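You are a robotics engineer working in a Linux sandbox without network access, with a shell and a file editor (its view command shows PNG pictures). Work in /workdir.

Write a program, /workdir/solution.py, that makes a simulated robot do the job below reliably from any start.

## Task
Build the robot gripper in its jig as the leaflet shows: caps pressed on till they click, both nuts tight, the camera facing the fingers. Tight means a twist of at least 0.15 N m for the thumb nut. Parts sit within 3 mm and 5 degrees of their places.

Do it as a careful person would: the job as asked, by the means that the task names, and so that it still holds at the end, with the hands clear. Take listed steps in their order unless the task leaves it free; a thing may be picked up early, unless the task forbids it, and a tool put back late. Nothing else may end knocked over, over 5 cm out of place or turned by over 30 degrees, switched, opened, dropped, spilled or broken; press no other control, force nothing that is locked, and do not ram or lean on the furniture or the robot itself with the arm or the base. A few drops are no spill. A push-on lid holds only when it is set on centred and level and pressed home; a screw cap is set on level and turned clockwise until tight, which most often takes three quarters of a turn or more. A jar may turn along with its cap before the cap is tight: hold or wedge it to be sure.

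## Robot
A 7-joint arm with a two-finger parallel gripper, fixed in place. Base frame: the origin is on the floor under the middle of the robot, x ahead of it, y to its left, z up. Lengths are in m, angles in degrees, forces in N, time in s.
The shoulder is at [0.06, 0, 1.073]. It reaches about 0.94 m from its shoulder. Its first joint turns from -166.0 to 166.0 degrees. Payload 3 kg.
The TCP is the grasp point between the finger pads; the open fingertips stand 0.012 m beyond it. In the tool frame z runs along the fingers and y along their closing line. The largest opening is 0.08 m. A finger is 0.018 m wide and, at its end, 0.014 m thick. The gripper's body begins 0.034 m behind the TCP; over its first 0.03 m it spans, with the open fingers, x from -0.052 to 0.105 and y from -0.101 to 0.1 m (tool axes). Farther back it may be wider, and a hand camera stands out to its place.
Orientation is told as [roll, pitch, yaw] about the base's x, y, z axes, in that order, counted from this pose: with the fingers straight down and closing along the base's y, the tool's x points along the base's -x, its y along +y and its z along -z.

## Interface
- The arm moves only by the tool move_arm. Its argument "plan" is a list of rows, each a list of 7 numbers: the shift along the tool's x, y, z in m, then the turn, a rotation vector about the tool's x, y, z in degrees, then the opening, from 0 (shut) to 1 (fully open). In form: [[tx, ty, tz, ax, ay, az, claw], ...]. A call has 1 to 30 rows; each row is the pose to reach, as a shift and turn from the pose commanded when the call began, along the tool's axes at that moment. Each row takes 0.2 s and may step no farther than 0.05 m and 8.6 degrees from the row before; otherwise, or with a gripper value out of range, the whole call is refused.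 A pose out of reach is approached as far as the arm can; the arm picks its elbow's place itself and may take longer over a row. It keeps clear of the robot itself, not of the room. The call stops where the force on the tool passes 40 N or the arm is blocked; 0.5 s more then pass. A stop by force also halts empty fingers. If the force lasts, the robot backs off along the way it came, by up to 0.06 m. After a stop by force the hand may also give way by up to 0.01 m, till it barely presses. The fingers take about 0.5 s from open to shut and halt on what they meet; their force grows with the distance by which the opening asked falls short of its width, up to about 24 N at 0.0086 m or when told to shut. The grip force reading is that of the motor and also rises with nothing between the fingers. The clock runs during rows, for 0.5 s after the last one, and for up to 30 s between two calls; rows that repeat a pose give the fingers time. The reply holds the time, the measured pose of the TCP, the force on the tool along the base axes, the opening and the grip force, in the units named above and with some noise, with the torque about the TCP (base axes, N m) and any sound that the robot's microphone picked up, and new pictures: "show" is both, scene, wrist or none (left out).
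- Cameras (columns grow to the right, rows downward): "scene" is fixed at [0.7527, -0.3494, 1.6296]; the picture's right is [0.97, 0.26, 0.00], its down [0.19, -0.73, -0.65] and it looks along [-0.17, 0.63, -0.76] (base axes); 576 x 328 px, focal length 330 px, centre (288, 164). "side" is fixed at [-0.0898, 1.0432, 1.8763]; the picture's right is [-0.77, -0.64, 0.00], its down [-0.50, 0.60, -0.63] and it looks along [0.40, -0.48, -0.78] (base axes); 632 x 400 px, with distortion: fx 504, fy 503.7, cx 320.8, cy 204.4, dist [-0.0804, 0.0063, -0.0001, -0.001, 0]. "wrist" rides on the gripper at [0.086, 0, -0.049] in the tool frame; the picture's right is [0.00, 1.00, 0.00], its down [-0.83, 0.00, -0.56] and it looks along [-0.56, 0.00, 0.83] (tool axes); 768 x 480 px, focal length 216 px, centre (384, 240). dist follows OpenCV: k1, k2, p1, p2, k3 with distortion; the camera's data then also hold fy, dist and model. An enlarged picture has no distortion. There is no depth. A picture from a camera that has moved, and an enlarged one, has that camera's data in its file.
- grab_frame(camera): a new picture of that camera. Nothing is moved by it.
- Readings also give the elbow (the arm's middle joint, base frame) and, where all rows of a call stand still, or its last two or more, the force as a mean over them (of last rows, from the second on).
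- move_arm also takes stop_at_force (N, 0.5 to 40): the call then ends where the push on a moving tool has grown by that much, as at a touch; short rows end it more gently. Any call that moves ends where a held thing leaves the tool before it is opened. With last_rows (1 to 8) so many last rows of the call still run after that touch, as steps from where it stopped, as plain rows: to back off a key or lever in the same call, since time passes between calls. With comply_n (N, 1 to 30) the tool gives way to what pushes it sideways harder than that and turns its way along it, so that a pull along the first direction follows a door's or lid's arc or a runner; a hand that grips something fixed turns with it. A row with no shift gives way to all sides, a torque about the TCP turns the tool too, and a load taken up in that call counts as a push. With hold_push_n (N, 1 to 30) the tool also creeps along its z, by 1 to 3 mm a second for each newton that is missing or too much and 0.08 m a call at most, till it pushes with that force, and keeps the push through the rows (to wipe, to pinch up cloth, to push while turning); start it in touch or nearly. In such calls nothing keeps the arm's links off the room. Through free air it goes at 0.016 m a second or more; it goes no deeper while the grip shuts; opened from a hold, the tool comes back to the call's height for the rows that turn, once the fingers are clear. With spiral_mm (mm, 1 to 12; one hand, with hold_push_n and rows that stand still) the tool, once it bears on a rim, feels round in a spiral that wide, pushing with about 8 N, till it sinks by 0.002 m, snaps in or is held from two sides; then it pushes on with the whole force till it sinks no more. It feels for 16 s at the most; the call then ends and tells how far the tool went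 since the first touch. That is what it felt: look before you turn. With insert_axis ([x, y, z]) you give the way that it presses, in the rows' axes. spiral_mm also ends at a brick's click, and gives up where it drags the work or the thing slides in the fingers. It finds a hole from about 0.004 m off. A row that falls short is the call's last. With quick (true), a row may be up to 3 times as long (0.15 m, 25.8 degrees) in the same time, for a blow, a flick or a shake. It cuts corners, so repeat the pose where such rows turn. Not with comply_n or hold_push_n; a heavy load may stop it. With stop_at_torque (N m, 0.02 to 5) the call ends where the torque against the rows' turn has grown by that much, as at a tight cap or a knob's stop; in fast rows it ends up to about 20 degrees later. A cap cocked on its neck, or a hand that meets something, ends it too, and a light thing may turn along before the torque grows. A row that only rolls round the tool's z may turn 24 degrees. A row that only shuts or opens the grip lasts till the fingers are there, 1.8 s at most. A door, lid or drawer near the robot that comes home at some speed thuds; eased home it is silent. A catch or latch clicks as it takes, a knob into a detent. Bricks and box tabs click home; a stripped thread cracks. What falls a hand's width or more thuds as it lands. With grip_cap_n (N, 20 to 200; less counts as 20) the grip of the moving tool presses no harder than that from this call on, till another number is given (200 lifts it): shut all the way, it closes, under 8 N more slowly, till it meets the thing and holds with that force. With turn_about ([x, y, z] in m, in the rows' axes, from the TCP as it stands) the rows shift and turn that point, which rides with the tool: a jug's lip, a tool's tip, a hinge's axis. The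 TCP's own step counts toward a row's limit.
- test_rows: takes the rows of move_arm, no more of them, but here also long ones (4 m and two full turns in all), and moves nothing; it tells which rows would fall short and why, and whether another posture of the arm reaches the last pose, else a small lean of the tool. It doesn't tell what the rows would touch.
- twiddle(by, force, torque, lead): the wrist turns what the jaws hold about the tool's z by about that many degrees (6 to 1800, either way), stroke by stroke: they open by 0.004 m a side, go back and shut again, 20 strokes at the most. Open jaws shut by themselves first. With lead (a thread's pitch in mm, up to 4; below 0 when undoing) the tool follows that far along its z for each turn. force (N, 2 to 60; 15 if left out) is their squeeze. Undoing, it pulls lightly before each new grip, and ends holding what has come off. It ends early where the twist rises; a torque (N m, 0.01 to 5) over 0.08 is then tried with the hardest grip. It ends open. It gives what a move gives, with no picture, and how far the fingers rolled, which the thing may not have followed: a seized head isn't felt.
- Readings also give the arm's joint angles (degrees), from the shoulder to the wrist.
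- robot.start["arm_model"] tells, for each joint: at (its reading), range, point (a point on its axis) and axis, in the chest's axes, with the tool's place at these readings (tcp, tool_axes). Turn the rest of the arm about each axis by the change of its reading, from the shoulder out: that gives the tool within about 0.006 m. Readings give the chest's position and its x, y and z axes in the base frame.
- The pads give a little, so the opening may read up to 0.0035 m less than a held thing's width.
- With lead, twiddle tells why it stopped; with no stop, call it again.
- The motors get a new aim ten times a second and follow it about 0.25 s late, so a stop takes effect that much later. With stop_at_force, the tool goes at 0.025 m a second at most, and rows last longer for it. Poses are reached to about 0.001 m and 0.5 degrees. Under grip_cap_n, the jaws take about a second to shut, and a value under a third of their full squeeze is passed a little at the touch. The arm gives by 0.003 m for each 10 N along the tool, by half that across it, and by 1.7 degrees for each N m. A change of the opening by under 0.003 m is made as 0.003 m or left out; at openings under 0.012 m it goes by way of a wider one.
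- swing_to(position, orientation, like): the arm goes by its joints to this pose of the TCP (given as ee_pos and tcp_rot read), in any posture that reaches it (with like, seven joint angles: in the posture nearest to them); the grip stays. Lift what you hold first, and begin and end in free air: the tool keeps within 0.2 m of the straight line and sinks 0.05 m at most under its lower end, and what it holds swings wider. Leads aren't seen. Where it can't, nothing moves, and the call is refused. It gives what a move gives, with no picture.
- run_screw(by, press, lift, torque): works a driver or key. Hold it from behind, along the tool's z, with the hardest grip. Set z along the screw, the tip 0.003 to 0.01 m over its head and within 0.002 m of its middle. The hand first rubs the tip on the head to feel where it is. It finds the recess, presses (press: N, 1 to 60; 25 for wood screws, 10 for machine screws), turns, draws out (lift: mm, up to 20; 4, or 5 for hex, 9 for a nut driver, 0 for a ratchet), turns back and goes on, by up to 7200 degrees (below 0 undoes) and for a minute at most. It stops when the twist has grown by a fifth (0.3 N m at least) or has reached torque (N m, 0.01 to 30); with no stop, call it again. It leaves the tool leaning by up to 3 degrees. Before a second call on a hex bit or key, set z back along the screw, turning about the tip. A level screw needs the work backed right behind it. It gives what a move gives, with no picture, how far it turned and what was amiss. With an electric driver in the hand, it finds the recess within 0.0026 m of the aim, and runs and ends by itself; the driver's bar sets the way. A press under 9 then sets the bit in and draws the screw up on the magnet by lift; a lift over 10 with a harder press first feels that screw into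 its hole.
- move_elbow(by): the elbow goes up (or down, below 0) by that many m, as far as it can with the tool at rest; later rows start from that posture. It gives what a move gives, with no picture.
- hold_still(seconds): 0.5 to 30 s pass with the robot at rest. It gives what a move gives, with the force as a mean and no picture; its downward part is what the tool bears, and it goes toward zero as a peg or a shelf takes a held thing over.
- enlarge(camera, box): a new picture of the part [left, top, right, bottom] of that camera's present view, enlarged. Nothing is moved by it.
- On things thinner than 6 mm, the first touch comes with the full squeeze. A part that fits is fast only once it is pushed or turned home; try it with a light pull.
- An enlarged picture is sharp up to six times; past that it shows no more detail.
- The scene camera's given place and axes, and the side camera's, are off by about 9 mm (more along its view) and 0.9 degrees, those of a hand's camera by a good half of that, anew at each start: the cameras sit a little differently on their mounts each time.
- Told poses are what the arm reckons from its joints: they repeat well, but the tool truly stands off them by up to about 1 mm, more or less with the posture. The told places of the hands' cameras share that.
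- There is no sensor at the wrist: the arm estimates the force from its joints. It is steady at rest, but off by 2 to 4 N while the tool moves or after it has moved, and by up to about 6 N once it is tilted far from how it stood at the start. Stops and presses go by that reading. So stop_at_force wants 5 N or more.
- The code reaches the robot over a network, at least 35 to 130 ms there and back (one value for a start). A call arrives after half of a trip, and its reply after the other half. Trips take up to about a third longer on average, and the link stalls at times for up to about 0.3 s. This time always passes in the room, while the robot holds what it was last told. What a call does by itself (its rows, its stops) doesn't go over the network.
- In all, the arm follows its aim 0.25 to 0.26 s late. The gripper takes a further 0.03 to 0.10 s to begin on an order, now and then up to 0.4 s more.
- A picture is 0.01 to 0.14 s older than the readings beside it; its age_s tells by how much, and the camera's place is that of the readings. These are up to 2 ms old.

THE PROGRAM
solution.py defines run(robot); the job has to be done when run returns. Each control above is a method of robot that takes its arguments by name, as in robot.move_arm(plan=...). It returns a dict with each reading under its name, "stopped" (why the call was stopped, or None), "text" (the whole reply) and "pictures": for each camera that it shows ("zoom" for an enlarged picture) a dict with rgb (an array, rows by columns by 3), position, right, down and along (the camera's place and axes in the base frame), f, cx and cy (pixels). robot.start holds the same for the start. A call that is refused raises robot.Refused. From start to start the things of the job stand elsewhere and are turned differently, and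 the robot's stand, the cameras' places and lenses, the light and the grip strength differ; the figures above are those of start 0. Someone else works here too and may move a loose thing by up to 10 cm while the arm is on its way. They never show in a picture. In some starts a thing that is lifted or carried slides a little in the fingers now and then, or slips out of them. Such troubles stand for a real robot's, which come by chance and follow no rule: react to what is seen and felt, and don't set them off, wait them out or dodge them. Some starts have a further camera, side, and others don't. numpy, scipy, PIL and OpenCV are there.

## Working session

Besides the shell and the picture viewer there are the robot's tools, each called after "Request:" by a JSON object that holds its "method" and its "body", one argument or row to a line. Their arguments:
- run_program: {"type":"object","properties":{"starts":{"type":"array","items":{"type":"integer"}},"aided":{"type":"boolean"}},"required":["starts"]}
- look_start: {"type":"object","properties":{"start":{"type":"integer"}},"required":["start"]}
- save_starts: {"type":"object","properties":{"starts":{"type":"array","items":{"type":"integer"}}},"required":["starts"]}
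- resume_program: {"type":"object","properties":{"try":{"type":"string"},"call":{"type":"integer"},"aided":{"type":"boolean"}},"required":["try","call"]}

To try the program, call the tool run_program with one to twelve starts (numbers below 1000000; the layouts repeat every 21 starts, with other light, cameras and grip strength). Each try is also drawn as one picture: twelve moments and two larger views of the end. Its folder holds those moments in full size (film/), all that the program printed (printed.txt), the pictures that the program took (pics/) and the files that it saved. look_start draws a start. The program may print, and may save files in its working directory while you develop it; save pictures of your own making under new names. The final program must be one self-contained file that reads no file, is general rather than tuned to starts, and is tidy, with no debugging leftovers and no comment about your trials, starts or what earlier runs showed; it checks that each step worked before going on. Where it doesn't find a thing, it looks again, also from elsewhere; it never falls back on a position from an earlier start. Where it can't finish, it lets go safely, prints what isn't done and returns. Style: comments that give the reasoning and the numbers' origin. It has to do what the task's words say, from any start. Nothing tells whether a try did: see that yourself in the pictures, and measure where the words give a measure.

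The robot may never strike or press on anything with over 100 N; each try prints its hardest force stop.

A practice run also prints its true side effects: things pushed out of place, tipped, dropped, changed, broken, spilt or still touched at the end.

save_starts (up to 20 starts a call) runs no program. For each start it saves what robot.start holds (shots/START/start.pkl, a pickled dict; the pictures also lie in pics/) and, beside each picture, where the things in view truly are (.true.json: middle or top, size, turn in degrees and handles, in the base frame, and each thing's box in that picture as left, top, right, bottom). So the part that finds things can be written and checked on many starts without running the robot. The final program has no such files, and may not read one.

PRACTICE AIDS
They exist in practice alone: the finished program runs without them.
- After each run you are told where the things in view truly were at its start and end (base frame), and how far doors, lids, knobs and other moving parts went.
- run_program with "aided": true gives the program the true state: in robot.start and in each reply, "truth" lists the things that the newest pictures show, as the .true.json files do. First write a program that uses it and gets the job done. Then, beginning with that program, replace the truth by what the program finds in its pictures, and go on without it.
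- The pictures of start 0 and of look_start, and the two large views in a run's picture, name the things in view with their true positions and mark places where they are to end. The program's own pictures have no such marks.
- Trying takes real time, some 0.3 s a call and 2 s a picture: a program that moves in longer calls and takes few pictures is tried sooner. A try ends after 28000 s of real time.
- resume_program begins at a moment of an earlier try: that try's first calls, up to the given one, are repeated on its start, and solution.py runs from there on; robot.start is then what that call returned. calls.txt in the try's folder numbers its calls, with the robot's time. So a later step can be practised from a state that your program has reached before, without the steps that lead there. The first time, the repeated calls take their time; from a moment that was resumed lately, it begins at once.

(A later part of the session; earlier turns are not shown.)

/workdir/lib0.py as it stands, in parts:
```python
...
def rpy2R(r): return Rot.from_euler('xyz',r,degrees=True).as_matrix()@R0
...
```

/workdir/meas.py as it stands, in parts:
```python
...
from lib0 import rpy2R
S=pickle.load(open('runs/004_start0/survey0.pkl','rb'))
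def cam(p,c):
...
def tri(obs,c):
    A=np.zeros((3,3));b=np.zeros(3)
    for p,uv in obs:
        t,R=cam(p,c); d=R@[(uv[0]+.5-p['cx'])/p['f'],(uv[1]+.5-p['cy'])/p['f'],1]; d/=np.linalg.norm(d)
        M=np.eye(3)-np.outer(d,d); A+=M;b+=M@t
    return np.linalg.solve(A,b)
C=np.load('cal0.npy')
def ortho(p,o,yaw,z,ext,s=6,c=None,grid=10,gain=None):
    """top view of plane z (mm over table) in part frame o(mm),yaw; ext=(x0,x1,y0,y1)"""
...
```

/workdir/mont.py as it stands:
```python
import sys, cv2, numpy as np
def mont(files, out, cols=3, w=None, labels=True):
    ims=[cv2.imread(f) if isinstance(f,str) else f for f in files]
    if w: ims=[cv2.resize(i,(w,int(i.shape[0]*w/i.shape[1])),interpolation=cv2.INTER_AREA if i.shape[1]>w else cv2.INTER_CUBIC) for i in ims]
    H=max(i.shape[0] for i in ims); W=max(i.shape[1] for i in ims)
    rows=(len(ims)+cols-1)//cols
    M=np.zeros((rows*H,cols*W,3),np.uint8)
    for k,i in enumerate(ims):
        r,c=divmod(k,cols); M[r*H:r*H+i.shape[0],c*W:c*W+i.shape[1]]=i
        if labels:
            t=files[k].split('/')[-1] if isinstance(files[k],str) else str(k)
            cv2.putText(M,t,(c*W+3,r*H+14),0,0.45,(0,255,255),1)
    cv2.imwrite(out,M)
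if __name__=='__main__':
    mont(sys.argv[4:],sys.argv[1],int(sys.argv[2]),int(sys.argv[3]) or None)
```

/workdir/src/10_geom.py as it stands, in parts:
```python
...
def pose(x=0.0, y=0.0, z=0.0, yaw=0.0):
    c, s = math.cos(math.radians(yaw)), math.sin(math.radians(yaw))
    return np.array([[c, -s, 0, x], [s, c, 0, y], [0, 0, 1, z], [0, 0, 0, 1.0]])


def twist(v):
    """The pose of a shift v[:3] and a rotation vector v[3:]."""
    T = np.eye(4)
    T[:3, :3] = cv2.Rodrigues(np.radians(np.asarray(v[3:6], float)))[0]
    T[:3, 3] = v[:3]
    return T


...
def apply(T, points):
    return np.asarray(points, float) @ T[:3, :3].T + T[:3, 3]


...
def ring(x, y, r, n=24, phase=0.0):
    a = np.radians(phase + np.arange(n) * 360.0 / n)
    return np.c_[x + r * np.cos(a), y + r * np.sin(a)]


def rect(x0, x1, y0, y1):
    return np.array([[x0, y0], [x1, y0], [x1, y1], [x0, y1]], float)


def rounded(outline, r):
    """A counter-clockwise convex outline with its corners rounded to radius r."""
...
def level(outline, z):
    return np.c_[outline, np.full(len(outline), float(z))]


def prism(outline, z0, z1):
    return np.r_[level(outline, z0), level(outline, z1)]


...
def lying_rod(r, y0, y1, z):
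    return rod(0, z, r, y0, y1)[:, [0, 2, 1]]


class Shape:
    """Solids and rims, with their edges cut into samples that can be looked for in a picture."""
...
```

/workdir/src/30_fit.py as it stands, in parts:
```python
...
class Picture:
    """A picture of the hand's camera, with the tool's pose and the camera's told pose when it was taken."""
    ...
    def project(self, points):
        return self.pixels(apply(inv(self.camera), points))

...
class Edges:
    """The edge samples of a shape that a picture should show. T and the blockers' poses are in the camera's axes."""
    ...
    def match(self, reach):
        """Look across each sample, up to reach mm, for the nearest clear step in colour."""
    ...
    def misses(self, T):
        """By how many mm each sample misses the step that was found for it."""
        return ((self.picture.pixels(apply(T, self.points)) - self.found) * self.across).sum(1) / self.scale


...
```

```bash
cd /workdir; python3 - <<'E'
from meas import *
np.set_printoptions(suppress=True,linewidth=200)
for n in ('jig','frame','plate','cover'):
    for p in S[n]:
        R=rpy2R(p['rot']); Rc=np.stack([p['right'],p['down'],p['along']],1)
        d=(p['position']-p['ee'])*1e3-R@[85.9,0,-49.3]
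        print(n,p['ee'],p['rot'],d.round(2),(R.T@d).round(2),p['q'])
s=pickle.load(open(f'shots/19/start.pkl','rb')); print(s['pictures']['wrist']['position'],s['ee_pos'],s['arm_model']['tcp'])
E
```

```text
jig [0.5465, 0.3752, 0.9321] [-0.1, -0.2, 41.0] [ 0.62  0.1  -0.2 ] [-0.53 -0.33  0.2 ] [15.1, 22.4, 24.0, 112.1, -12.2, 47.8, 4.7]
jig [0.6135, 0.3203, 0.9118] [-0.1, 0.2, -49.0] [0.58 0.34 0.1 ] [-0.12  0.66 -0.1 ] [23.8, 26.6, 6.7, 106.4, -3.9, 47.4, 81.4]
jig [0.5151, 0.4332, 0.9116] [-0.1, 0.0, -49.0] [0.39 0.41 0.  ] [ 0.06  0.57 -0.  ] [34.6, 25.0, 9.6, 109.2, -5.6, 46.3, 96.2]
jig [0.4858, 0.3231, 0.8515] [0.0, 0.2, 41.0] [ 0.7  -0.06  0.1 ] [-0.49 -0.5  -0.1 ] [14.2, 20.2, 22.1, 130.1, -14.2, 32.1, 6.2]
jig [0.5988, 0.3365, 0.9114] [0.1, 0.0, 131.0] [ 0.78 -0.03  0.2 ] [ 0.53 -0.57 -0.2 ] [-2.2, 31.7, 37.8, 106.6, -24.9, 50.1, -83.3]
jig [0.5005, 0.4496, 0.9119] [0.1, 0.1, 131.0] [ 0.44  0.11 -0.15] [ 0.2  -0.4   0.15] [9.4, 31.4, 39.7, 108.0, -25.8, 49.9, -68.9]
jig [0.5211, 0.3784, 0.9313] [0.0, 0.2, -169.8] [0.73 0.02 0.  ] [0.72 0.11 0.  ] [-10.7, 29.1, 53.6, 115.1, -30.5, 50.7, -130.7]
frame [0.3669, 0.542, 0.8564] [0.0, 0.1, -159.9] [ 0.71  0.11 -0.05] [0.71 0.14 0.05] [16.5, 41.7, 47.7, 108.8, -41.3, 48.4, -114.0]
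frame [0.2894, 0.5697, 0.8616] [0.0, -0.1, 129.9] [ 0.54 -0.03  0.45] [ 0.37 -0.4  -0.45] [32.6, 34.3, 37.3, 111.9, -29.7, 43.6, -42.7]
frame [0.367, 0.4772, 0.8566] [0.0, -0.1, 129.9] [0.74 0.17 0.05] [ 0.35 -0.68 -0.05] [19.3, 28.0, 37.6, 122.6, -27.7, 37.9, -53.9]
frame [0.2775, 0.4848, 0.8566] [-0.1, -0.3, 41.0] [ 0.68 -0.04  0.15] [-0.49 -0.48 -0.15] [40.4, 19.4, 24.4, 131.0, -15.4, 31.9, 35.7]
frame [0.3683, 0.4905, 0.8615] [0.0, -0.1, -40.1] [ 0.87  0.01 -0.25] [-0.66  0.57  0.25] [49.5, 23.3, 8.3, 121.0, -5.7, 36.1, 101.9]
frame [0.2765, 0.5677, 0.8565] [0.0, -0.1, -40.1] [ 0.67  0.21 -0.15] [-0.38  0.6   0.15] [59.4, 27.8, 9.9, 114.5, -7.6, 38.3, 114.3]
plate [0.2056, 0.6611, 0.8362] [0.0, -0.1, -40.1] [ 0.57  0.41 -0.15] [-0.17  0.69  0.15] [84.4, 39.8, -7.7, 96.8, 7.0, 44.0, 113.6]
plate [0.2979, 0.5836, 0.8416] [0.0, -0.1, -40.1] [0.47 0.21 0.15] [-0.22  0.47 -0.15] [76.4, 32.5, -9.0, 109.1, 7.5, 39.0, 103.1]
plate [0.207, 0.5774, 0.8368] [0.0, 0.0, 41.0] [0.43 0.06 0.  ] [-0.36 -0.24 -0.  ] [67.7, 28.4, 7.9, 117.2, -6.7, 34.8, 39.2]
plate [0.2963, 0.5712, 0.8366] [-0.1, 0.3, 130.1] [ 0.6  -0.34 -0.05] [ 0.65 -0.24  0.05] [46.2, 33.4, 22.1, 111.4, -19.7, 38.9, -49.7]
plate [0.2184, 0.6626, 0.8411] [0.0, 0.0, 130.0] [0.98 0.2  0.  ] [ 0.48 -0.88 -0.  ] [57.1, 42.3, 22.5, 95.2, -20.8, 46.7, -41.3]
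plate [0.2959, 0.6351, 0.8365] [0.1, -0.1, -160.0] [1.03 0.21 0.05] [ 1.04  0.15 -0.05] [40.3, 46.1, 34.3, 95.2, -32.5, 49.1, -111.8]
cover [0.7052, 0.1715, 0.8336] [0.0, 0.1, -160.0] [ 0.86  0.05 -0.35] [0.83 0.25 0.35] [9.7, 38.5, 5.7, 99.5, -5.3, 42.2, -181.9]
cover [0.6285, 0.1992, 0.8389] [-0.1, 0.2, 130.0] [0.76 0.13 0.1 ] [ 0.39 -0.66 -0.1 ] [26.4, 28.9, -7.1, 115.9, 5.6, 35.4, -114.4]
cover [0.7052, 0.1074, 0.8335] [-0.1, 0.2, 130.1] [ 0.55 -0.27  0.2 ] [ 0.56 -0.24 -0.2 ] [16.0, 36.5, -7.0, 103.2, 6.3, 40.4, -124.5]
cover [0.6164, 0.114, 0.8335] [0.2, 0.0, 41.0] [ 0.42 -0.11 -0.1 ] [-0.24 -0.36  0.1 ] [37.7, 27.9, -25.4, 122.6, 21.4, 33.9, -44.2]
cover [0.7067, 0.1209, 0.8383] [-0.1, -0.1, -40.1] [ 0.62  0.25 -0.15] [-0.31  0.59  0.15] [43.7, 44.1, -37.4, 100.4, 34.8, 47.6, 30.0]
cover [0.615, 0.1978, 0.8332] [-0.1, -0.1, -40.1] [ 0.42 -0.05  0.05] [-0.35  0.23 -0.05] [58.2, 35.4, -38.8, 116.9, 34.5, 39.5, 37.0]
[-0.0925  0.5209  1.0955] [-0.0043, 0.521, 1.0483] [-0.0045, 0.521, -0.0248]
```

```bash
cd /workdir; python3 - <<'E'
from meas import *
from mont import mont
ims=[ortho(S['fingerB'][5],(394,757),-176,17,(-25,25,-60,60),7),ortho(S['fingerB'][5],(394,757),-176,10,(-25,25,-60,60),7),
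np.vstack([ortho(S['gearB'][1],(423,380),31,10,(-45,45,-24,24),8.7)[:417],ortho(S['gearO'][4],(511,177),47,10,(-45,45,-24,24),8.7)[:417]])]
h=min(i.shape[0] for i in ims); A=np.hstack([i[:h] for i in ims])
ims=[ortho(S['cover'][1],(668,181),-53,6,(-55,55,-48,48),6),np.vstack([ortho(S['pad'][1],(734,253),159,20,(-18,18,-18,18),8,grid=5),ortho(S['pinion'][5],(504,673),-120,19,(-18,18,-18,18),8,grid=5)]),
np.vstack([ortho(S['camera'][4],(202,664),-116,36,(-18,18,-18,18),8,grid=5),ortho(S['pinion'][5],(504,673),-120,10,(-18,18,-18,18),8,grid=5)])]
B=np.hstack(ims); B=np.pad(B,((0,0),(0,A.shape[1]-B.shape[1]),(0,0)))
cv2.imwrite('v/a.png',np.vstack([A,B]))
E
```

```text
(no output)
```

View /workdir/v/a.png

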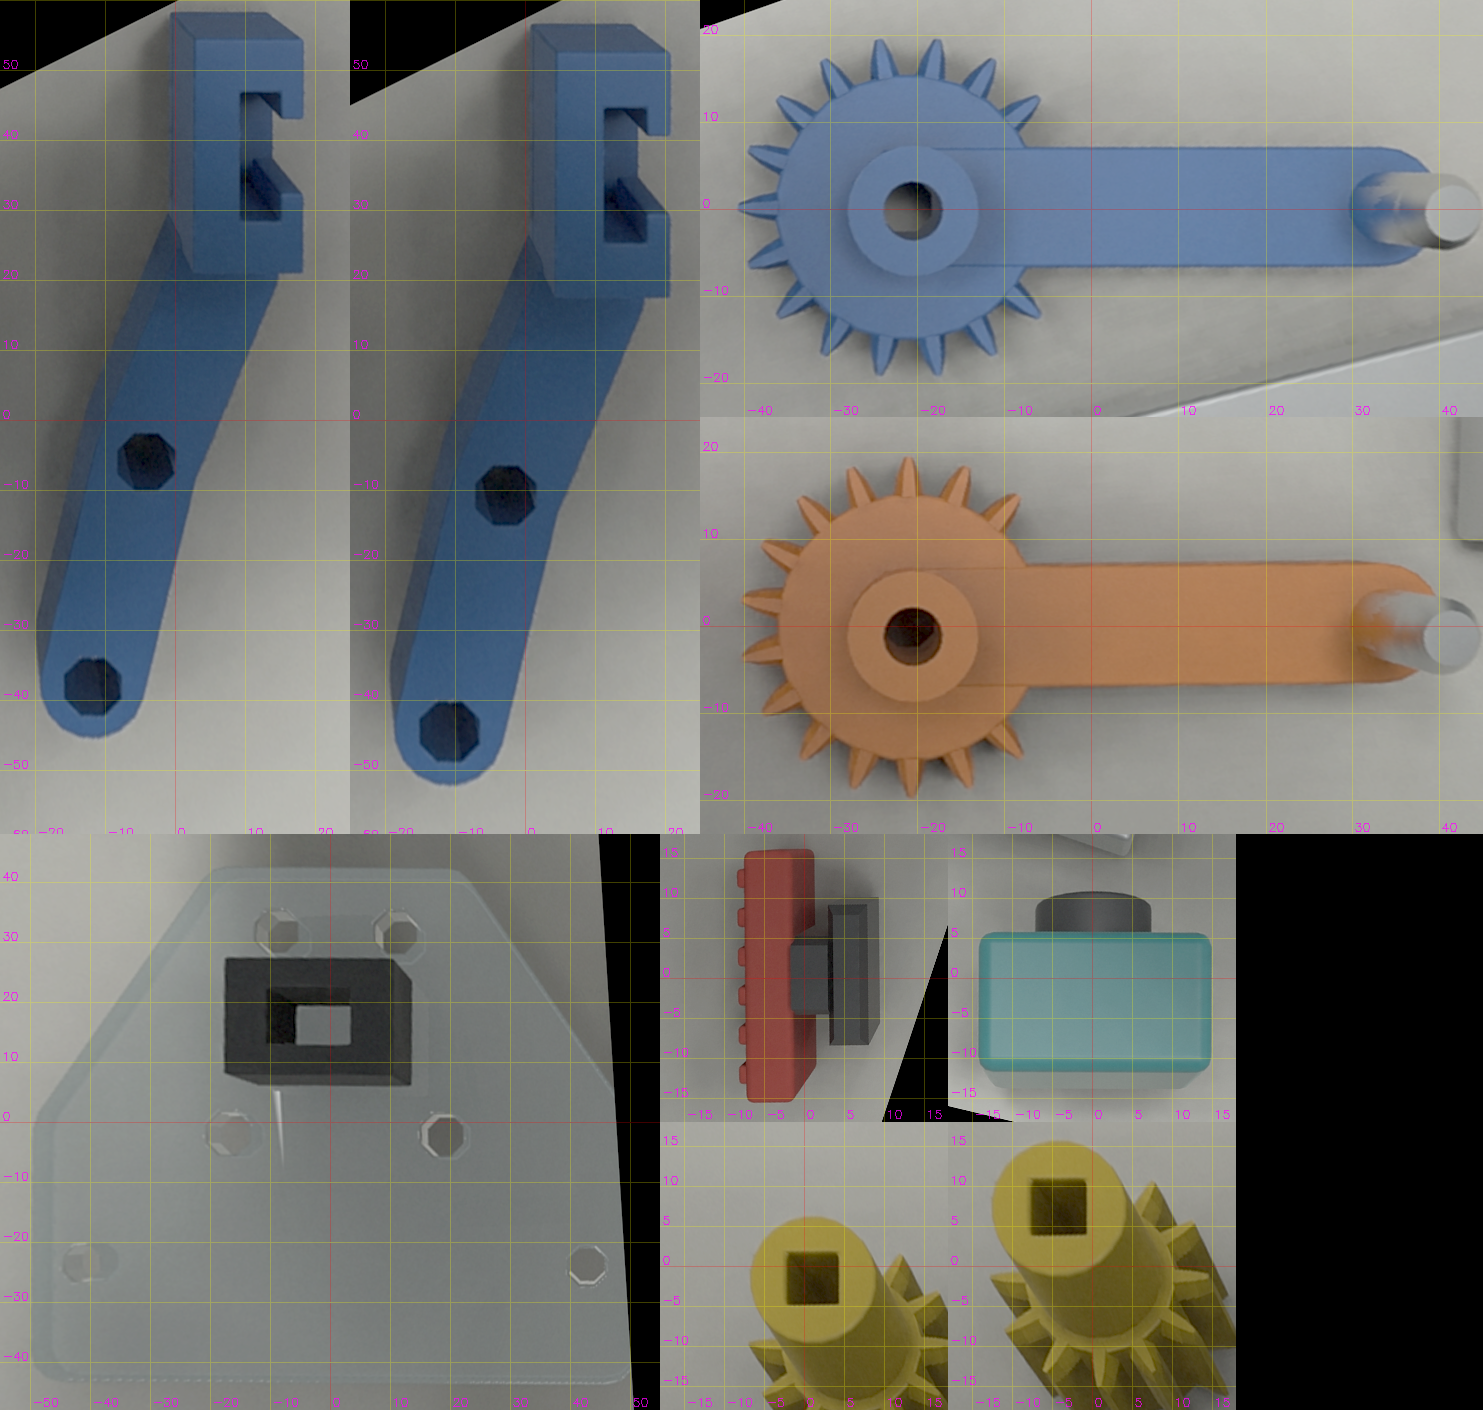

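```bash
cd /workdir; cat > dev.py <<'E'
import sys,pickle,glob,json,time
import numpy as np
np.set_printoptions(suppress=True,linewidth=200,precision=2)
def load(*names):
    g={}
    src=''
    for n in names: src+=open(glob.glob(f'/workdir/src/{n}*.py')[0]).read()
    exec(compile(src,'src','exec'),g); return g
def overlay(g,pic,items,blockers=(),crop=None,gam=0.55,zoom=1):
    import cv2
    im=(255*(pic.rgb[...,::-1]/255.)**gam).astype(np.uint8).copy()
    if zoom!=1: im=cv2.resize(im,None,fx=zoom,fy=zoom,interpolation=cv2.INTER_CUBIC)
    inv=g['inv']; C=inv(pic.camera)
    for k,(shape,T) in enumerate(items):
        bl=[(s,C@U) for s,U in list(blockers)+[it for j,it in enumerate(items) if j!=k]]
        e=g['Edges'](pic,shape,C@T,bl,most=3000)
        for (u,v),o in zip(e.uv,e.outline):
            u,v=int(round((u+.5)*zoom-.5)),int(round((v+.5)*zoom-.5))
            if 0<=u<im.shape[1] and 0<=v<im.shape[0]: im[v,u]=(0,0,255) if o else (255,0,255)
    return im
E
cat > pmodels.py <<'E'
from dev import *
g=load('00','10','30'); globals().update(g)
g['CAMERA_MOUNT']=np.array([[0,-0.82694,-0.56229,85.9],[1,0,0,0],[0,-0.56229,0.82694,-49.3],[0,0,0,1]])
class D(dict):
    __getattr__=dict.__getitem__
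def jig(p):
    s=[('g',box(-p.px,p.px,p.py0,p.py1,0,p.pz)),('g',box(-p.bx,p.bx,p.by0,p.by1,p.pz,p.rz))]
    for sx,x in ((-1,p.hl),(1,p.hr)):
        rx=p.rl if sx<0 else p.rr
        s+=[('g',box(rx-p.rw,rx+p.rw,p.ry0,p.ry1,p.pz,p.rz)),('s',pin(x,p.hy,p.pr,p.rz,p.ptop,p.ptap,p.pbev))]
        M=np.diag([sx,1,1,1.])
        s.append(('g',apply(M,box(p.fx0,p.fx1,p.fy0,p.fy1,p.pz,p.fz))))
        for ox,oy,d in ((18,0,p.d1),(10,34,p.d2)):
            T=M@pose(ox,oy,0,p.ang)@pose(d,0)
            s.append(('g',apply(T,box(-p.cl,p.cl,-p.cw,p.cw,p.pz,p.cz))))
            for q in (-1,1): s.append(('g',apply(T,np.r_[box(-p.ll,p.ll,q*p.li,q*p.cw,p.cz,p.lz-p.lt),level(rect(-p.ll,p.ll,q*(p.li+p.lb),q*(p.cw-p.lb)),p.lz)])))
    return s,[]
JIG=D(px=85,py0=-102,py1=150,pz=6,bx=16,by0=22,by1=42,rz=30,hl=-40,hr=42,rl=-40,rr=42,rw=8,ry0=-57,ry1=4,hy=-50,pr=3,ptop=39,ptap=2,pbev=1,fx0=28,fx1=40,fy0=120,fy1=138,fz=56,d1=55,d2=55,ang=50,cl=7,cw=12,cz=46,ll=6,li=7.5,lz=51,lt=2,lb=1)
def frame(p):
    out=rounded([(-p.w,p.y0),(p.w,p.y0),(p.w,p.y1),(p.w2,p.y2),(-p.w2,p.y2),(-p.w,p.y1)],p.cr)
    s=[('k',prism(out,0,p.t)),('k',box(-p.bx,p.bx,p.by0,p.by1,p.t,p.bz)),('s',lying_rod(p.sr,p.sy,p.by0,p.sz)),('s',lying_rod(p.sr2,p.sy2,p.sy,p.sz))]
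    for sx in (-1,1):
        for x,y in ((p.gx,0),(p.ux,p.uy)):
            s+=[('k',rod(sx*x,y,p.br,p.t,p.bt)),('s',pin(sx*x,y,p.pr,p.bt,p.pt,p.ptap,p.pbev))]
        s+=[('s',rod(sx*p.stx,p.sty,p.str,p.t,p.stz)),('s',pin(sx*p.stx,p.sty,p.thr,p.stz,p.thz,p.ttap,p.tbev))]
    return s,[level(rect(p.wx0,p.wx1,p.wy0,p.wy1),p.t),level(ring(p.hl,p.hy,p.hlr,8,22.5),p.t),level(ring(p.hr,p.hy,p.hrr,8,22.5),p.t)]
FRAME=D(w=51,y0=-60,y1=2,w2=22,y2=45,cr=4,t=6,bx=16,by0=-60,by1=-51,bz=26,sr=11,sy=-76,sz=16,sr2=14,sy2=-82,gx=18,ux=10,uy=34,br=7,bt=16,pr=3,pt=48,ptap=2,pbev=1,stx=42.5,sty=-22,str=5,stz=42,thr=2.5,thz=58,ttap=1.5,tbev=.8,wx0=-12.5,wx1=28.5,wy0=-40.5,wy1=-19.5,hl=-40,hr=42,hy=-50,hlr=3.4,hrr=3.4)
def servo(p):
    s=[('k',box(-p.l,p.l,-p.w,p.w,0,p.h)),('k',box(-p.fl,p.fl,-p.fw,p.fw,p.f0,p.f1)),('k',rod(p.x,0,p.r,p.h,p.h2)),
       ('y',np.r_[box(p.x-p.s,p.x+p.s,-p.s,p.s,p.h2,p.top-p.tap),level(rect(p.x-p.s2,p.x+p.s2,-p.s2,p.s2),p.top)])]
    return s,[]
SERVO=D(l=20,w=10,h=36,fl=26,fw=9,f0=26,f1=28.5,x=10,r=7,h2=37.5,s=3,s2=2.2,top=50,tap=2)
def tooth(p,a,r0,r1,r2,h):
    return apply(pose(yaw=a),prism(np.array([[r0-1,-p.w0],[r1,-p.w1],[r2,-p.w2],[r2,p.w2],[r1,p.w1],[r0-1,p.w0]]),0,h))
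def pinion(p):
    s=[('y',rod(0,0,p.r0,0,p.h)),('y',rod(0,0,p.hr,p.h,p.top))]+[('y',tooth(p,p.ph+30*k,p.r0,12,p.r2,p.th)) for k in range(12)]
    return s,[level(rect(-p.s,p.s,-p.s,p.s),p.top)]
PINION=D(r0=9.3,h=10,hr=8,top=19,ph=15,r2=14,th=9.5,s=3.3,w0=1.3,w1=1.0,w2=.4)
def link(p):
    return [('c',prism(np.r_[ring(0,0,p.w),ring(p.L,0,p.w)],0,p.h)),('c',rod(0,0,p.hr,p.h,p.top)),('s',pin(p.L,0,p.pr,p.h,p.pt,p.ptap,p.pbev))],[level(ring(0,0,p.bore),p.top)]
GUIDE=D(w=7,L=55,h=10,hr=7,top=20,pr=3.7,pt=27,ptap=2,pbev=1,bore=3.3)
def gear(angles):
    def f(p):
        s,r=link(p); return s+[('c',rod(0,0,p.r0,0,p.h))]+[('c',tooth(p,a+p.ph,p.r0,18,p.r2,p.th)) for a in angles],r
    return f
GEAR=D(GUIDE,r0=15.2,r2=20,th=10,ph=0,w0=1.3,w1=1.0,w2=.4)
def finger(p):
    s=[('c',prism(np.r_[ring(0,0,p.w),ring(p.x1,p.y1,p.w)],0,p.h)),('c',prism(np.r_[ring(p.x1,p.y1,p.w),ring(p.x2,p.y2,p.w)],0,p.h)),
       ('c',box(p.a0,p.a3,p.b0,p.b1,0,p.fl)),('c',box(p.a0,p.a1,p.b0,p.b1,p.fl,p.top))]
    for q,b in ((-1,p.b0),(1,p.b1)):
        s+=[('c',box(p.a1,p.a2,b,p.m+q*p.sl,p.fl,p.top)),('c',box(p.a2,p.a3,b,p.m+q*p.nk,p.fl,p.top))]
    return s,[level(ring(0,0,p.hr,8,22.5),p.h),level(ring(p.x1,p.y1,p.hr2,8,22.5),p.h)]
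FINGER=D(w=7.5,x1=8,y1=34,x2=21.5,y2=68,h=10,a0=14,a1=20.5,a2=26.5,a3=29.5,b0=66,b1=99,m=82.5,sl=9.2,nk=5.5,fl=3,top=17,hr=4.4,hr2=4.4)
def pad(p):
    s=[('r',box(p.x0,p.x1,-p.l,p.l,0,p.h)),('k',box(p.x1,p.x2,-p.n,p.n,p.n0,p.nh)),
       ('k',np.r_[box(p.x2,p.x3,-p.t,p.t,p.t0+p.bv,p.th-p.bv),box(p.x2+p.b2,p.x3-p.b2,-p.t+p.b2,p.t-p.b2,p.t0,p.th)])]
    return s,[]
PAD=D(x0=-7.3,x1=-1.5,l=16,h=20,x2=3,n=4.8,n0=1,nh=19,x3=8,t=8.7,t0=0,th=20,bv=1.5,b2=.8)
def cap(p): return [('k',np.r_[rod(0,0,p.r,0,p.h-p.b),level(ring(0,0,p.r-.3*p.b),p.h-.3*p.b),level(ring(0,0,p.r-p.b),p.h)])],[]
CAP=D(r=8,h=12,b=1)
def camera(p):
    b=[level(rounded(rect(-p.w+i*p.r,p.w-i*p.r,-p.d+i*p.r,p.d-i*p.r),p.r*(1.01-i)),z) for i,dz in ((1,0),(.5,.134),(.134,.5),(0,1)) for z in (p.z0+dz*p.r,p.z1-dz*p.r)]
    return [('t',np.concatenate(b)),('k',lying_rod(p.lr,p.d,p.ly,p.lz)),('k',box(-p.px,p.px,-p.py,p.py,0,p.z0))],[]
CAMERA=D(w=15,d=9,r=2,z0=12,z1=36,lr=8,ly=15,lz=24,px=6.5,py=4)
def cover(p):
    out=rounded([(-p.w,p.y0),(p.w,p.y0),(p.w,p.y1),(p.w2,p.y2),(-p.w2,p.y2),(-p.w,p.y1)],p.cr)
    s=[('clear',prism(out,0,p.t)),('k',box(-p.sx,p.sx,p.sy-p.sd,p.sy+p.sd,p.t,p.top))]
    r=[level(rect(-p.hx,p.hx,p.sy-p.hd,p.sy+p.hd),p.top)]
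    for q in (-1,1): r+=[level(ring(q*18,0,p.r1,8,22.5),p.t),level(ring(q*10,34,p.r1,8,22.5),p.t),level(ring(q*p.stx,-22,p.r2,8,22.5),p.t)]
    return s,r
COVER=D(w=51,y0=-42,y1=2,w2=22,y2=45,cr=4,t=5,sx=13,sy=18,sd=9,top=20,hx=7,hd=4.5,r1=3.8,r2=3.3,stx=42.5)
def holder(p):
    return [('g',box(-p.w,p.w,-p.d,p.d,0,p.t)),('g',box(-p.sx,p.sx,-p.sd,p.sd,p.t,p.top))],[level(rect(-p.hx,p.hx,-p.hd,p.hd),p.top)]
HOLDER=D(w=34,d=16,t=6,sx=14,sd=9.5,top=18,hx=7,hd=4.3)
def corners(f,p):
    s,r=f(p); return np.concatenate([np.asarray(q,float) for _,q in s]+list(r))
E
cat > pfit.py <<'E'
from pmodels import *
from mont import mont
import os
S=pickle.load(open('runs/004_start0/survey0.pkl','rb'))
def at(c,yaw,off): 
    T=pose(*c,0,yaw)@pose(*off); return [T[0,3],T[1,3],yaw]
ITEMS=dict(jig=(jig,JIG,[548.1,349.5,-44.9],'hl'),frame=(frame,FRAME,[344,532.6,-71.9],'gx uy'),servo=(servo,SERVO,[586,575,7],''),pinion=(pinion,PINION,[504,673,-120],''),
 guide=(link,GUIDE,at((457,607),-2,(-27.5,0)),''),gearB=(gear(range(40,321,20)),D(GEAR),at((423,380),31,(-21,0)),''),gearO=(gear(range(50,311,20)),D(GEAR),at((511,177),47,(-21,0)),''),
 fingerB=(finger,FINGER,at((394,757),-176,(-11,-45)),''),pad=(pad,PAD,[734,253,159],'x1 t0'),cap=(cap,CAP,[481,230,0],''),camera=(camera,CAMERA,at((202,664),-116,(0,-3)),''),
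 cover=(cover,COVER,at((668,181),-53,(0,-1.5)),''),plate=(holder,HOLDER,[250,632,-30],''))
if os.path.exists('pfit.pkl'): st=pickle.load(open('pfit.pkl','rb'))
else: st=dict(cal=np.r_[np.load('cal0.npy'),0.6,0],items={})
for n,(f,p,xy,fix) in ITEMS.items():
    if n not in st['items']: st['items'][n]=dict(p=dict(p),xy=np.array(xy,float),dv=np.zeros((len(S[n]),3)))
    for k in p: st['items'][n]['p'].setdefault(k,p[k])
pics={n:[Picture(p) for p in S[n]] for n in ITEMS}
def Tcam(n,i,cal,xy,dv): return inv(pose(*dv[i])@pics[n][i].told@twist(cal[:6]))@pose(xy[0],xy[1],735+cal[6],xy[2])
def step(names,reach,calfree,pfree=True,psig=1.0):
    rows=[];blocks={};N=8
    for n in names:
        it=st['items'][n]; keys=[k for k in it['p'] if k not in ITEMS[n][3].split()] if pfree else []
        blocks[n]=(N,keys); N+=3+it['dv'].size+len(keys)
    A=[];b=[];W=[];Pm=np.zeros(N);x0=np.zeros(N); Pm[:8]=1e-2 if calfree else 1e8; Pm[7]=1e8 if calfree<2 else 1e-2
    for n in names:
        f=ITEMS[n][0]; it=st['items'][n]; p=D(it['p']); sh=Shape(*f(p)); o,keys=blocks[n]; nv=len(pics[n])
        dC=[(corners(f,D(p,**{k:p[k]+.01}))-sh.corners)/.01 for k in keys]
        Pm[o:o+3]=1e-2; Pm[o+3:o+3+3*nv]=1/.12**2; x0[o+3:o+3+3*nv]=it['dv'].ravel(); Pm[o+3+3*nv:o+3+3*nv+len(keys)]=1/psig**2
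        x0[o+3+3*nv:o+3+3*nv+len(keys)]=[.2*(p[k]-ITEMS[n][1][k]) for k in keys]
        for i,pic in enumerate(pics[n]):
            pic.f=S[n][i]['f']*(1+st['cal'][7]/100)
            T=Tcam(n,i,st['cal'],it['xy'],it['dv']); e=Edges(pic,sh,T,most=1500); e.match(reach); r=e.misses(T); Jm=np.zeros((len(r),N))
            for k in range(7): Jm[:,k]=(e.misses(Tcam(n,i,st['cal']+.01*np.eye(8)[k],it['xy'],it['dv']))-r)/.01
            pic.f*=1.0001; Jm[:,7]=(e.misses(T)-r)/.01; pic.f/=1.0001
            for k in range(3):
                Jm[:,o+k]=(e.misses(Tcam(n,i,st['cal'],it['xy']+.01*np.eye(3)[k],it['dv']))-r)/.01
                Jm[:,o+3+3*i+k]=(e.misses(Tcam(n,i,st['cal'],it['xy'],it['dv']+.01*np.eye(3)[k]))-r)/.01
            P0=e.points; en=sh.ends[e.index]; t=sh.share[e.index][:,None]
            for k,d in enumerate(dC):
                e.points=P0+.01*(d[en[:,0]]*(1-t)+d[en[:,1]]*t); Jm[:,o+3+3*nv+k]=(e.misses(T)-r)/.01
            A.append(Jm.astype(np.float32));b.append(r);W.append(np.c_[e.weight,np.full(len(r),max(reach/3,.7/e.scale))])
    A=np.concatenate(A);b=np.concatenate(b);W=np.concatenate(W);m=np.zeros(N)
    for _ in range(4):
        w=.3*W[:,0]/W[:,1]**2/(1+((b+A@m.astype(np.float32))/W[:,1])**2)**2
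        m=-np.linalg.solve((A.T@(w[:,None].astype(np.float32)*A)).astype(float)+np.diag(Pm),A.T@(w*b)+Pm*x0)
    st['cal']=st['cal']+m[:8]
    for n in names:
        it=st['items'][n];o,keys=blocks[n];nv=len(pics[n]); it['xy']=it['xy']+m[o:o+3]; it['dv']=it['dv']+m[o+3:o+3+3*nv].reshape(-1,3)
        for k,d in zip(keys,m[o+3+3*nv:]): it['p'][k]+=d
    return np.median(np.abs(b[W[:,0]>0]))
def show(sel,out='v/a.png',cols=3,crop=(100,668),w=None):
    ims=[]
    for n,i in sel:
        it=st['items'][n]; pic=pics[n][i]; pic.camera=inv(Tcam(n,i,st['cal'],it['xy'],it['dv']))
        ims.append(overlay(g,pic,[(Shape(*ITEMS[n][0](D(it['p']))),np.eye(4))])[::-1,::-1][:,crop[0]:crop[1]].copy())
    mont(ims,out,cols,w)
def report(names):
    print('cal',st['cal'].round(3))
    for n in names: it=st['items'][n]; print(n,it['xy'],' '.join(f'{k}={v:.2f}' for k,v in it['p'].items()),'| dv rms',it['dv'].std(0))
def save(): pickle.dump(st,open('pfit.pkl','wb'))
E
time python3 - <<'E'
from pfit import *
for n in ITEMS:
    for r in (3,2,1.5): step([n],r,0,False)
    for r in (2.5,2,1.5,1.2,1,.8,.6): e=step([n],r,0)
    print(n,e)
for r in (1,.8,.6,.6,.5): print(step(['jig','frame','gearB','gearO','fingerB','guide','servo'],r,1))
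for n in ITEMS:
    for r in (1,.8,.6,.5,.4): e=step([n],r,0)
report(ITEMS); save()
show([('jig',2),('jig',4),('frame',3),('servo',0),('pinion',1),('fingerB',1),('pad',2),('camera',0),('plate',2)])
E
```

```text
jig 0.17837384796575473
frame 0.09392530376644817
servo 0.07138185318033541
pinion 0.11388006615413367
guide 0.07600079453357217
gearB 0.0834568534186647
gearO 0.07148096675718134
fingerB 0.06914509782309759
pad 0.09885647768839947
cap 0.08500661016389541
camera 0.04948562610694894
cover 0.07878087510804938
plate 0.24986207658457224
0.09965433691179547
0.08619667436303899
0.07997601527002357
0.0774185512457073
0.07673532652798641
cal [ -3.33   9.85 -10.    -0.45   0.39  -0.19  13.18  -0.  ]
jig [547.53 349.12 -44.96] px=83.84 py0=-100.02 py1=149.52 pz=8.07 bx=15.88 by0=22.91 by1=42.85 rz=31.03 hl=-40.00 hr=42.12 rl=-40.02 rr=42.04 rw=7.85 ry0=-56.81 ry1=4.51 hy=-49.14 pr=2.95 ptop=40.43 ptap=2.21 pbev=1.10 fx0=27.26 fx1=38.70 fy0=117.23 fy1=134.57 fz=62.65 d1=53.69 d2=53.70 ang=50.57 cl=5.81 cw=12.10 cz=52.40 ll=5.96 li=7.23 lz=52.23 lt=0.13 lb=1.00 | dv rms [0.05 0.06 0.06]
frame [344.12 532.53 -71.95] w=50.91 y0=-59.96 y1=1.97 w2=20.97 y2=44.89 cr=5.33 t=7.66 bx=15.56 by0=-59.39 by1=-50.73 bz=29.22 sr=12.09 sy=-73.87 sz=15.95 sr2=15.93 sy2=-81.58 gx=18.00 ux=10.00 uy=34.00 br=6.90 bt=17.36 pr=2.99 pt=48.61 ptap=2.27 pbev=1.13 stx=42.49 sty=-21.95 str=4.94 stz=41.72 thr=2.42 thz=58.60 ttap=1.38 tbev=0.97 wx0=-12.35 wx1=28.37 wy0=-40.37 wy1=-19.59 hl=-40.02 hr=41.99 hy=-50.02 hlr=3.37 hrr=3.41 | dv rms [0.1  0.19 0.06]
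servo [585.81 574.11   7.26] l=19.77 w=9.83 h=37.41 fl=25.81 fw=8.81 f0=26.16 f1=28.64 x=10.05 r=6.82 h2=38.99 s=3.01 s2=2.00 top=49.78 tap=1.58 | dv rms [0.06 0.08 0.08]
pinion [ 504.    672.44 -125.08] r0=8.43 h=9.79 hr=8.00 top=18.32 ph=8.62 r2=13.78 th=9.25 s=3.30 w0=2.91 w1=1.04 w2=0.37 | dv rms [0.1  0.09 0.05]
guide [429.99 607.38  -1.72] w=6.93 L=55.00 h=9.45 hr=7.01 top=19.71 pr=4.04 pt=26.67 ptap=2.07 pbev=1.20 bore=3.17 | dv rms [0.06 0.07 0.07]
gearB [405.03 369.08  30.98] w=6.93 L=55.00 h=9.42 hr=7.02 top=19.72 pr=4.00 pt=26.67 ptap=2.09 pbev=1.17 bore=3.14 r0=15.41 r2=19.78 th=9.40 ph=-0.01 w0=0.63 w1=1.17 w2=0.45 | dv rms [0.13 0.14 0.06]
gearO [497.05 161.28  47.45] w=6.93 L=55.00 h=9.46 hr=7.03 top=19.75 pr=4.02 pt=26.72 ptap=2.13 pbev=1.21 bore=3.15 r0=15.43 r2=19.79 th=9.14 ph=-0.03 w0=1.64 w1=1.15 w2=0.49 | dv rms [0.09 0.11 0.09]
fingerB [ 401.62  803.01 -176.27] w=7.98 x1=7.96 y1=33.81 x2=21.29 y2=66.11 h=9.66 a0=13.42 a1=19.98 a2=25.97 a3=29.13 b0=65.79 b1=99.52 m=82.66 sl=9.29 nk=5.39 fl=2.49 top=16.58 hr=4.59 hr2=4.65 | dv rms [0.13 0.1  0.11]
pad [734.26 252.87 159.49] x0=-7.31 x1=-1.50 l=15.65 h=19.36 x2=3.04 n=4.09 n0=-0.20 nh=19.77 x3=8.02 t=8.99 t0=0.00 th=19.62 bv=1.80 b2=0.85 | dv rms [0.1  0.13 0.08]
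cap [480.74 229.88   9.01] r=7.96 h=11.21 b=0.29 | dv rms [0.1  0.07 0.04]
camera [ 199.76  664.73 -116.32] w=14.93 d=8.97 r=2.05 z0=11.53 z1=35.78 lr=7.89 ly=14.76 lz=23.78 px=5.49 py=2.77 | dv rms [0.1  0.15 0.12]
cover [666.66 179.63 -53.39] w=50.97 y0=-41.95 y1=1.92 w2=20.97 y2=44.93 cr=5.38 t=5.57 sx=12.82 sy=17.04 sd=8.83 top=19.52 hx=6.38 hd=4.35 r1=3.88 r2=3.30 stx=42.50 | dv rms [0.08 0.15 0.09]
plate [250.69 633.17 -33.53] w=34.49 d=15.42 t=6.34 sx=14.58 sd=9.50 top=17.55 hx=8.10 hd=2.51 | dv rms [0.01 0.02 0.01]
real	0m41.188s
user	0m45.663s
sys	0m2.135s
```

View /workdir/v/a.png

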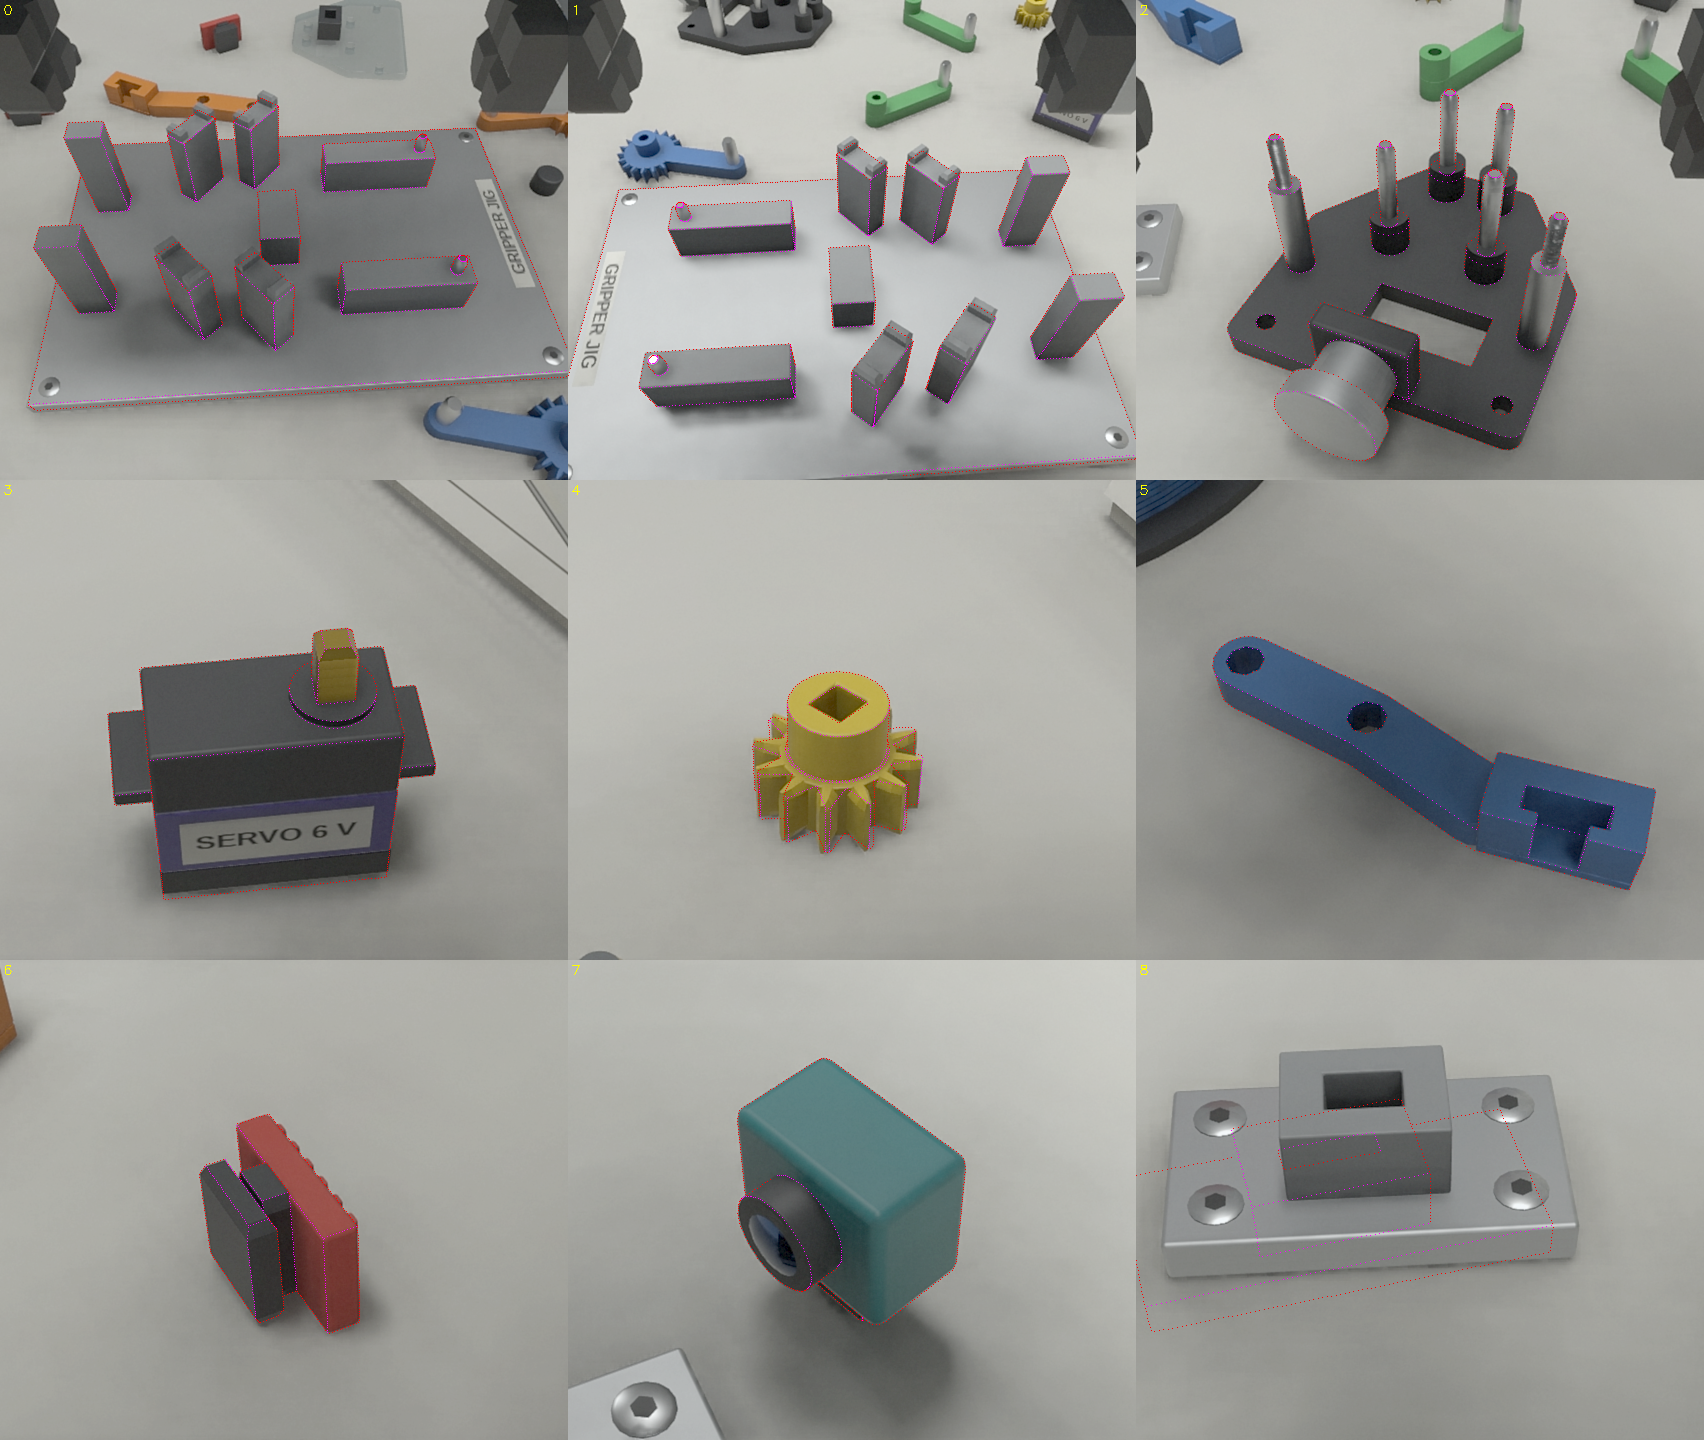

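```bash
cd /workdir; sed -i 's/Pm\[7\]=1e8 if calfree<2 else 1e-2/Pm[6]=1e8; Pm[7]=1e8 if calfree<2 else 1e-2/' pfit.py; sed -i 's/br=7,bt=16/br=7,bt=21/; s/cz=46,ll=6,li=7.5,lz=51/cz=52.4,ll=6,li=7.5,lz=58/; s/fz=56/fz=62.6/; s/w=34,d=16,t=6,sx=14,sd=9.5,top=18,hx=7,hd=4.3/w=34,d=17,t=8,sx=13,sd=9,top=22,hx=6.4,hd=4.4/' pmodels.py
time python3 - <<'E'
from pfit import *
import meas
P=meas.tri([(S['plate'][i],(767-u,479-v)) for i,(u,v) in {0:(267,213),2:(327,128),4:(455,196)}.items()],meas.C)*1e3; print(P)
d=st['cal'][6]; st['cal'][:3]+=d*np.array([0,-0.5623,0.8269]); st['cal'][6]=0
I=st['items']; I['frame']['p']['bt']=21; I['jig']['p'].update(lz=58,lt=2,li=7.5,lb=1,ll=5.8); I['plate']['p']=dict(HOLDER,top=P[2]-735.6); I['plate']['xy']=np.array([P[0],P[1],-45.])
I['pinion']['p']=dict(PINION,ph=0,th=8.5); I['pinion']['xy'][2]=-120
for n in ('gearB','gearO'): I[n]['p'].update(w0=1.3)
for r in (3,2,1.5): step(['plate'],r,0,False)
for r in (2.5,2,1.5,1.2,1,.8,.6): e=step(['plate'],r,0)
for r in (1,.8,.6,.6,.5): print(step(['jig','frame','gearB','gearO','fingerB','guide','servo'],r,2))
for n in ITEMS:
    for r in (1,.8,.6,.5,.4): e=step([n],r,0)
report(['jig','frame','servo','pinion','plate','cap','pad','gearB']); save()
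# pinion phase scan
for ph in range(0,30,3):
    it=I['pinion']; sh=Shape(*pinion(D(it['p'],ph=ph))); s=0
    for i,pic in enumerate(pics['pinion']):
        T=Tcam('pinion',i,st['cal'],it['xy'],it['dv']); e=Edges(pic,sh,T); e.match(.4); s+=((abs(e.misses(T))<.2)*e.weight).mean()
    print(ph,round(s,2),end='; ')
E
```

```text
[262.15 636.07 756.03]
0.08393016101838306
0.08087537315526776
0.0762355149734612
0.07477215803679152
0.0740124478810614
cal [-3.33  2.49  1.16 -0.44  0.39 -0.19 -0.   -0.18]
jig [547.45 349.01 -44.96] px=83.89 py0=-99.96 py1=149.70 pz=8.07 bx=15.89 by0=23.03 by1=42.99 rz=31.05 hl=-40.00 hr=42.10 rl=-40.05 rr=42.04 rw=7.84 ry0=-56.72 ry1=4.64 hy=-49.02 pr=2.96 ptop=40.47 ptap=2.22 pbev=1.11 fx0=27.27 fx1=38.73 fy0=117.41 fy1=134.74 fz=62.70 d1=53.81 d2=53.82 ang=50.66 cl=5.78 cw=12.17 cz=52.47 ll=5.23 li=7.76 lz=58.97 lt=1.20 lb=0.85 | dv rms [0.04 0.06 0.06]
frame [344.14 532.53 -71.95] w=50.91 y0=-59.97 y1=1.97 w2=20.97 y2=44.90 cr=5.33 t=7.69 bx=15.57 by0=-59.40 by1=-50.75 bz=29.25 sr=12.10 sy=-73.88 sz=15.98 sr2=15.94 sy2=-81.59 gx=18.00 ux=10.00 uy=34.00 br=6.93 bt=21.08 pr=2.99 pt=48.64 ptap=2.23 pbev=1.13 stx=42.49 sty=-21.96 str=4.94 stz=41.75 thr=2.42 thz=58.63 ttap=1.43 tbev=0.97 wx0=-12.35 wx1=28.37 wy0=-40.38 wy1=-19.59 hl=-40.02 hr=42.00 hy=-50.04 hlr=3.37 hrr=3.41 | dv rms [0.12 0.19 0.07]
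servo [585.81 574.14   7.26] l=19.78 w=9.83 h=37.44 fl=25.82 fw=8.81 f0=26.18 f1=28.66 x=10.05 r=6.82 h2=39.01 s=3.01 s2=2.00 top=49.80 tap=1.58 | dv rms [0.05 0.08 0.08]
pinion [ 504.    672.4  -124.48] r0=9.51 h=9.57 hr=7.99 top=18.39 ph=4.47 r2=13.80 th=8.28 s=3.30 w0=1.98 w1=1.29 w2=0.50 | dv rms [0.1  0.1  0.05]
plate [262.1  635.96 -44.94] w=34.89 d=19.85 t=7.25 sx=13.94 sd=10.89 top=21.41 hx=6.60 hd=4.60 | dv rms [0.17 0.13 0.06]
cap [480.73 229.87   9.05] r=7.96 h=11.23 b=0.30 | dv rms [0.09 0.07 0.04]
pad [734.28 252.85 159.5 ] x0=-7.30 x1=-1.50 l=15.66 h=19.39 x2=3.03 n=4.09 n0=-0.17 nh=19.80 x3=8.03 t=8.99 t0=0.00 th=19.65 bv=1.82 b2=0.85 | dv rms [0.1  0.14 0.08]
gearB [405.02 369.07  30.98] w=6.93 L=55.01 h=9.44 hr=7.02 top=19.74 pr=4.00 pt=26.69 ptap=2.08 pbev=1.17 bore=3.14 r0=15.42 r2=19.79 th=9.15 ph=0.00 w0=1.66 w1=1.17 w2=0.47 | dv rms [0.13 0.15 0.06]
0 2.03; 3 2.3; 6 2.31; 9 2.12; 12 1.69; 15 1.67; 18 1.69; 21 1.69; 24 1.63; 27 1.66; 
real	0m22.704s
user	0m23.404s
sys	0m1.658s
```

```bash
cd /workdir; python3 - <<'E'
from pfit import *
import meas
ims=[]
for i in (1,3,5):
    it=st['items']['pinion']; pic=pics['pinion'][i]; pic.camera=inv(Tcam('pinion',i,st['cal'],it['xy'],it['dv']))
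    im=overlay(g,pic,[(Shape(*pinion(D(it['p']))),np.eye(4))],zoom=2); u,v=(pic.project(np.array([0,0,10.]))*2).astype(int)
    ims.append(im[max(v-230,0):v+230,u-230:u+230][::-1,::-1].copy())
for i in (1,3,5):
    it=st['items']['servo']; pic=pics['servo'][i]; pic.camera=inv(Tcam('servo',i,st['cal'],it['xy'],it['dv']))
    im=overlay(g,pic,[(Shape(*servo(D(it['p']))),np.eye(4))],zoom=3); u,v=(pic.project(np.array([10,0,44.]))*3).astype(int)
    ims.append(im[max(v-130,0):v+130,u-230:u+230][::-1,::-1].copy())
cv2.imwrite('v/a.png',np.vstack([np.hstack(ims[:3]),np.hstack(ims[3:])]))
E
```

```text
(no output)
```

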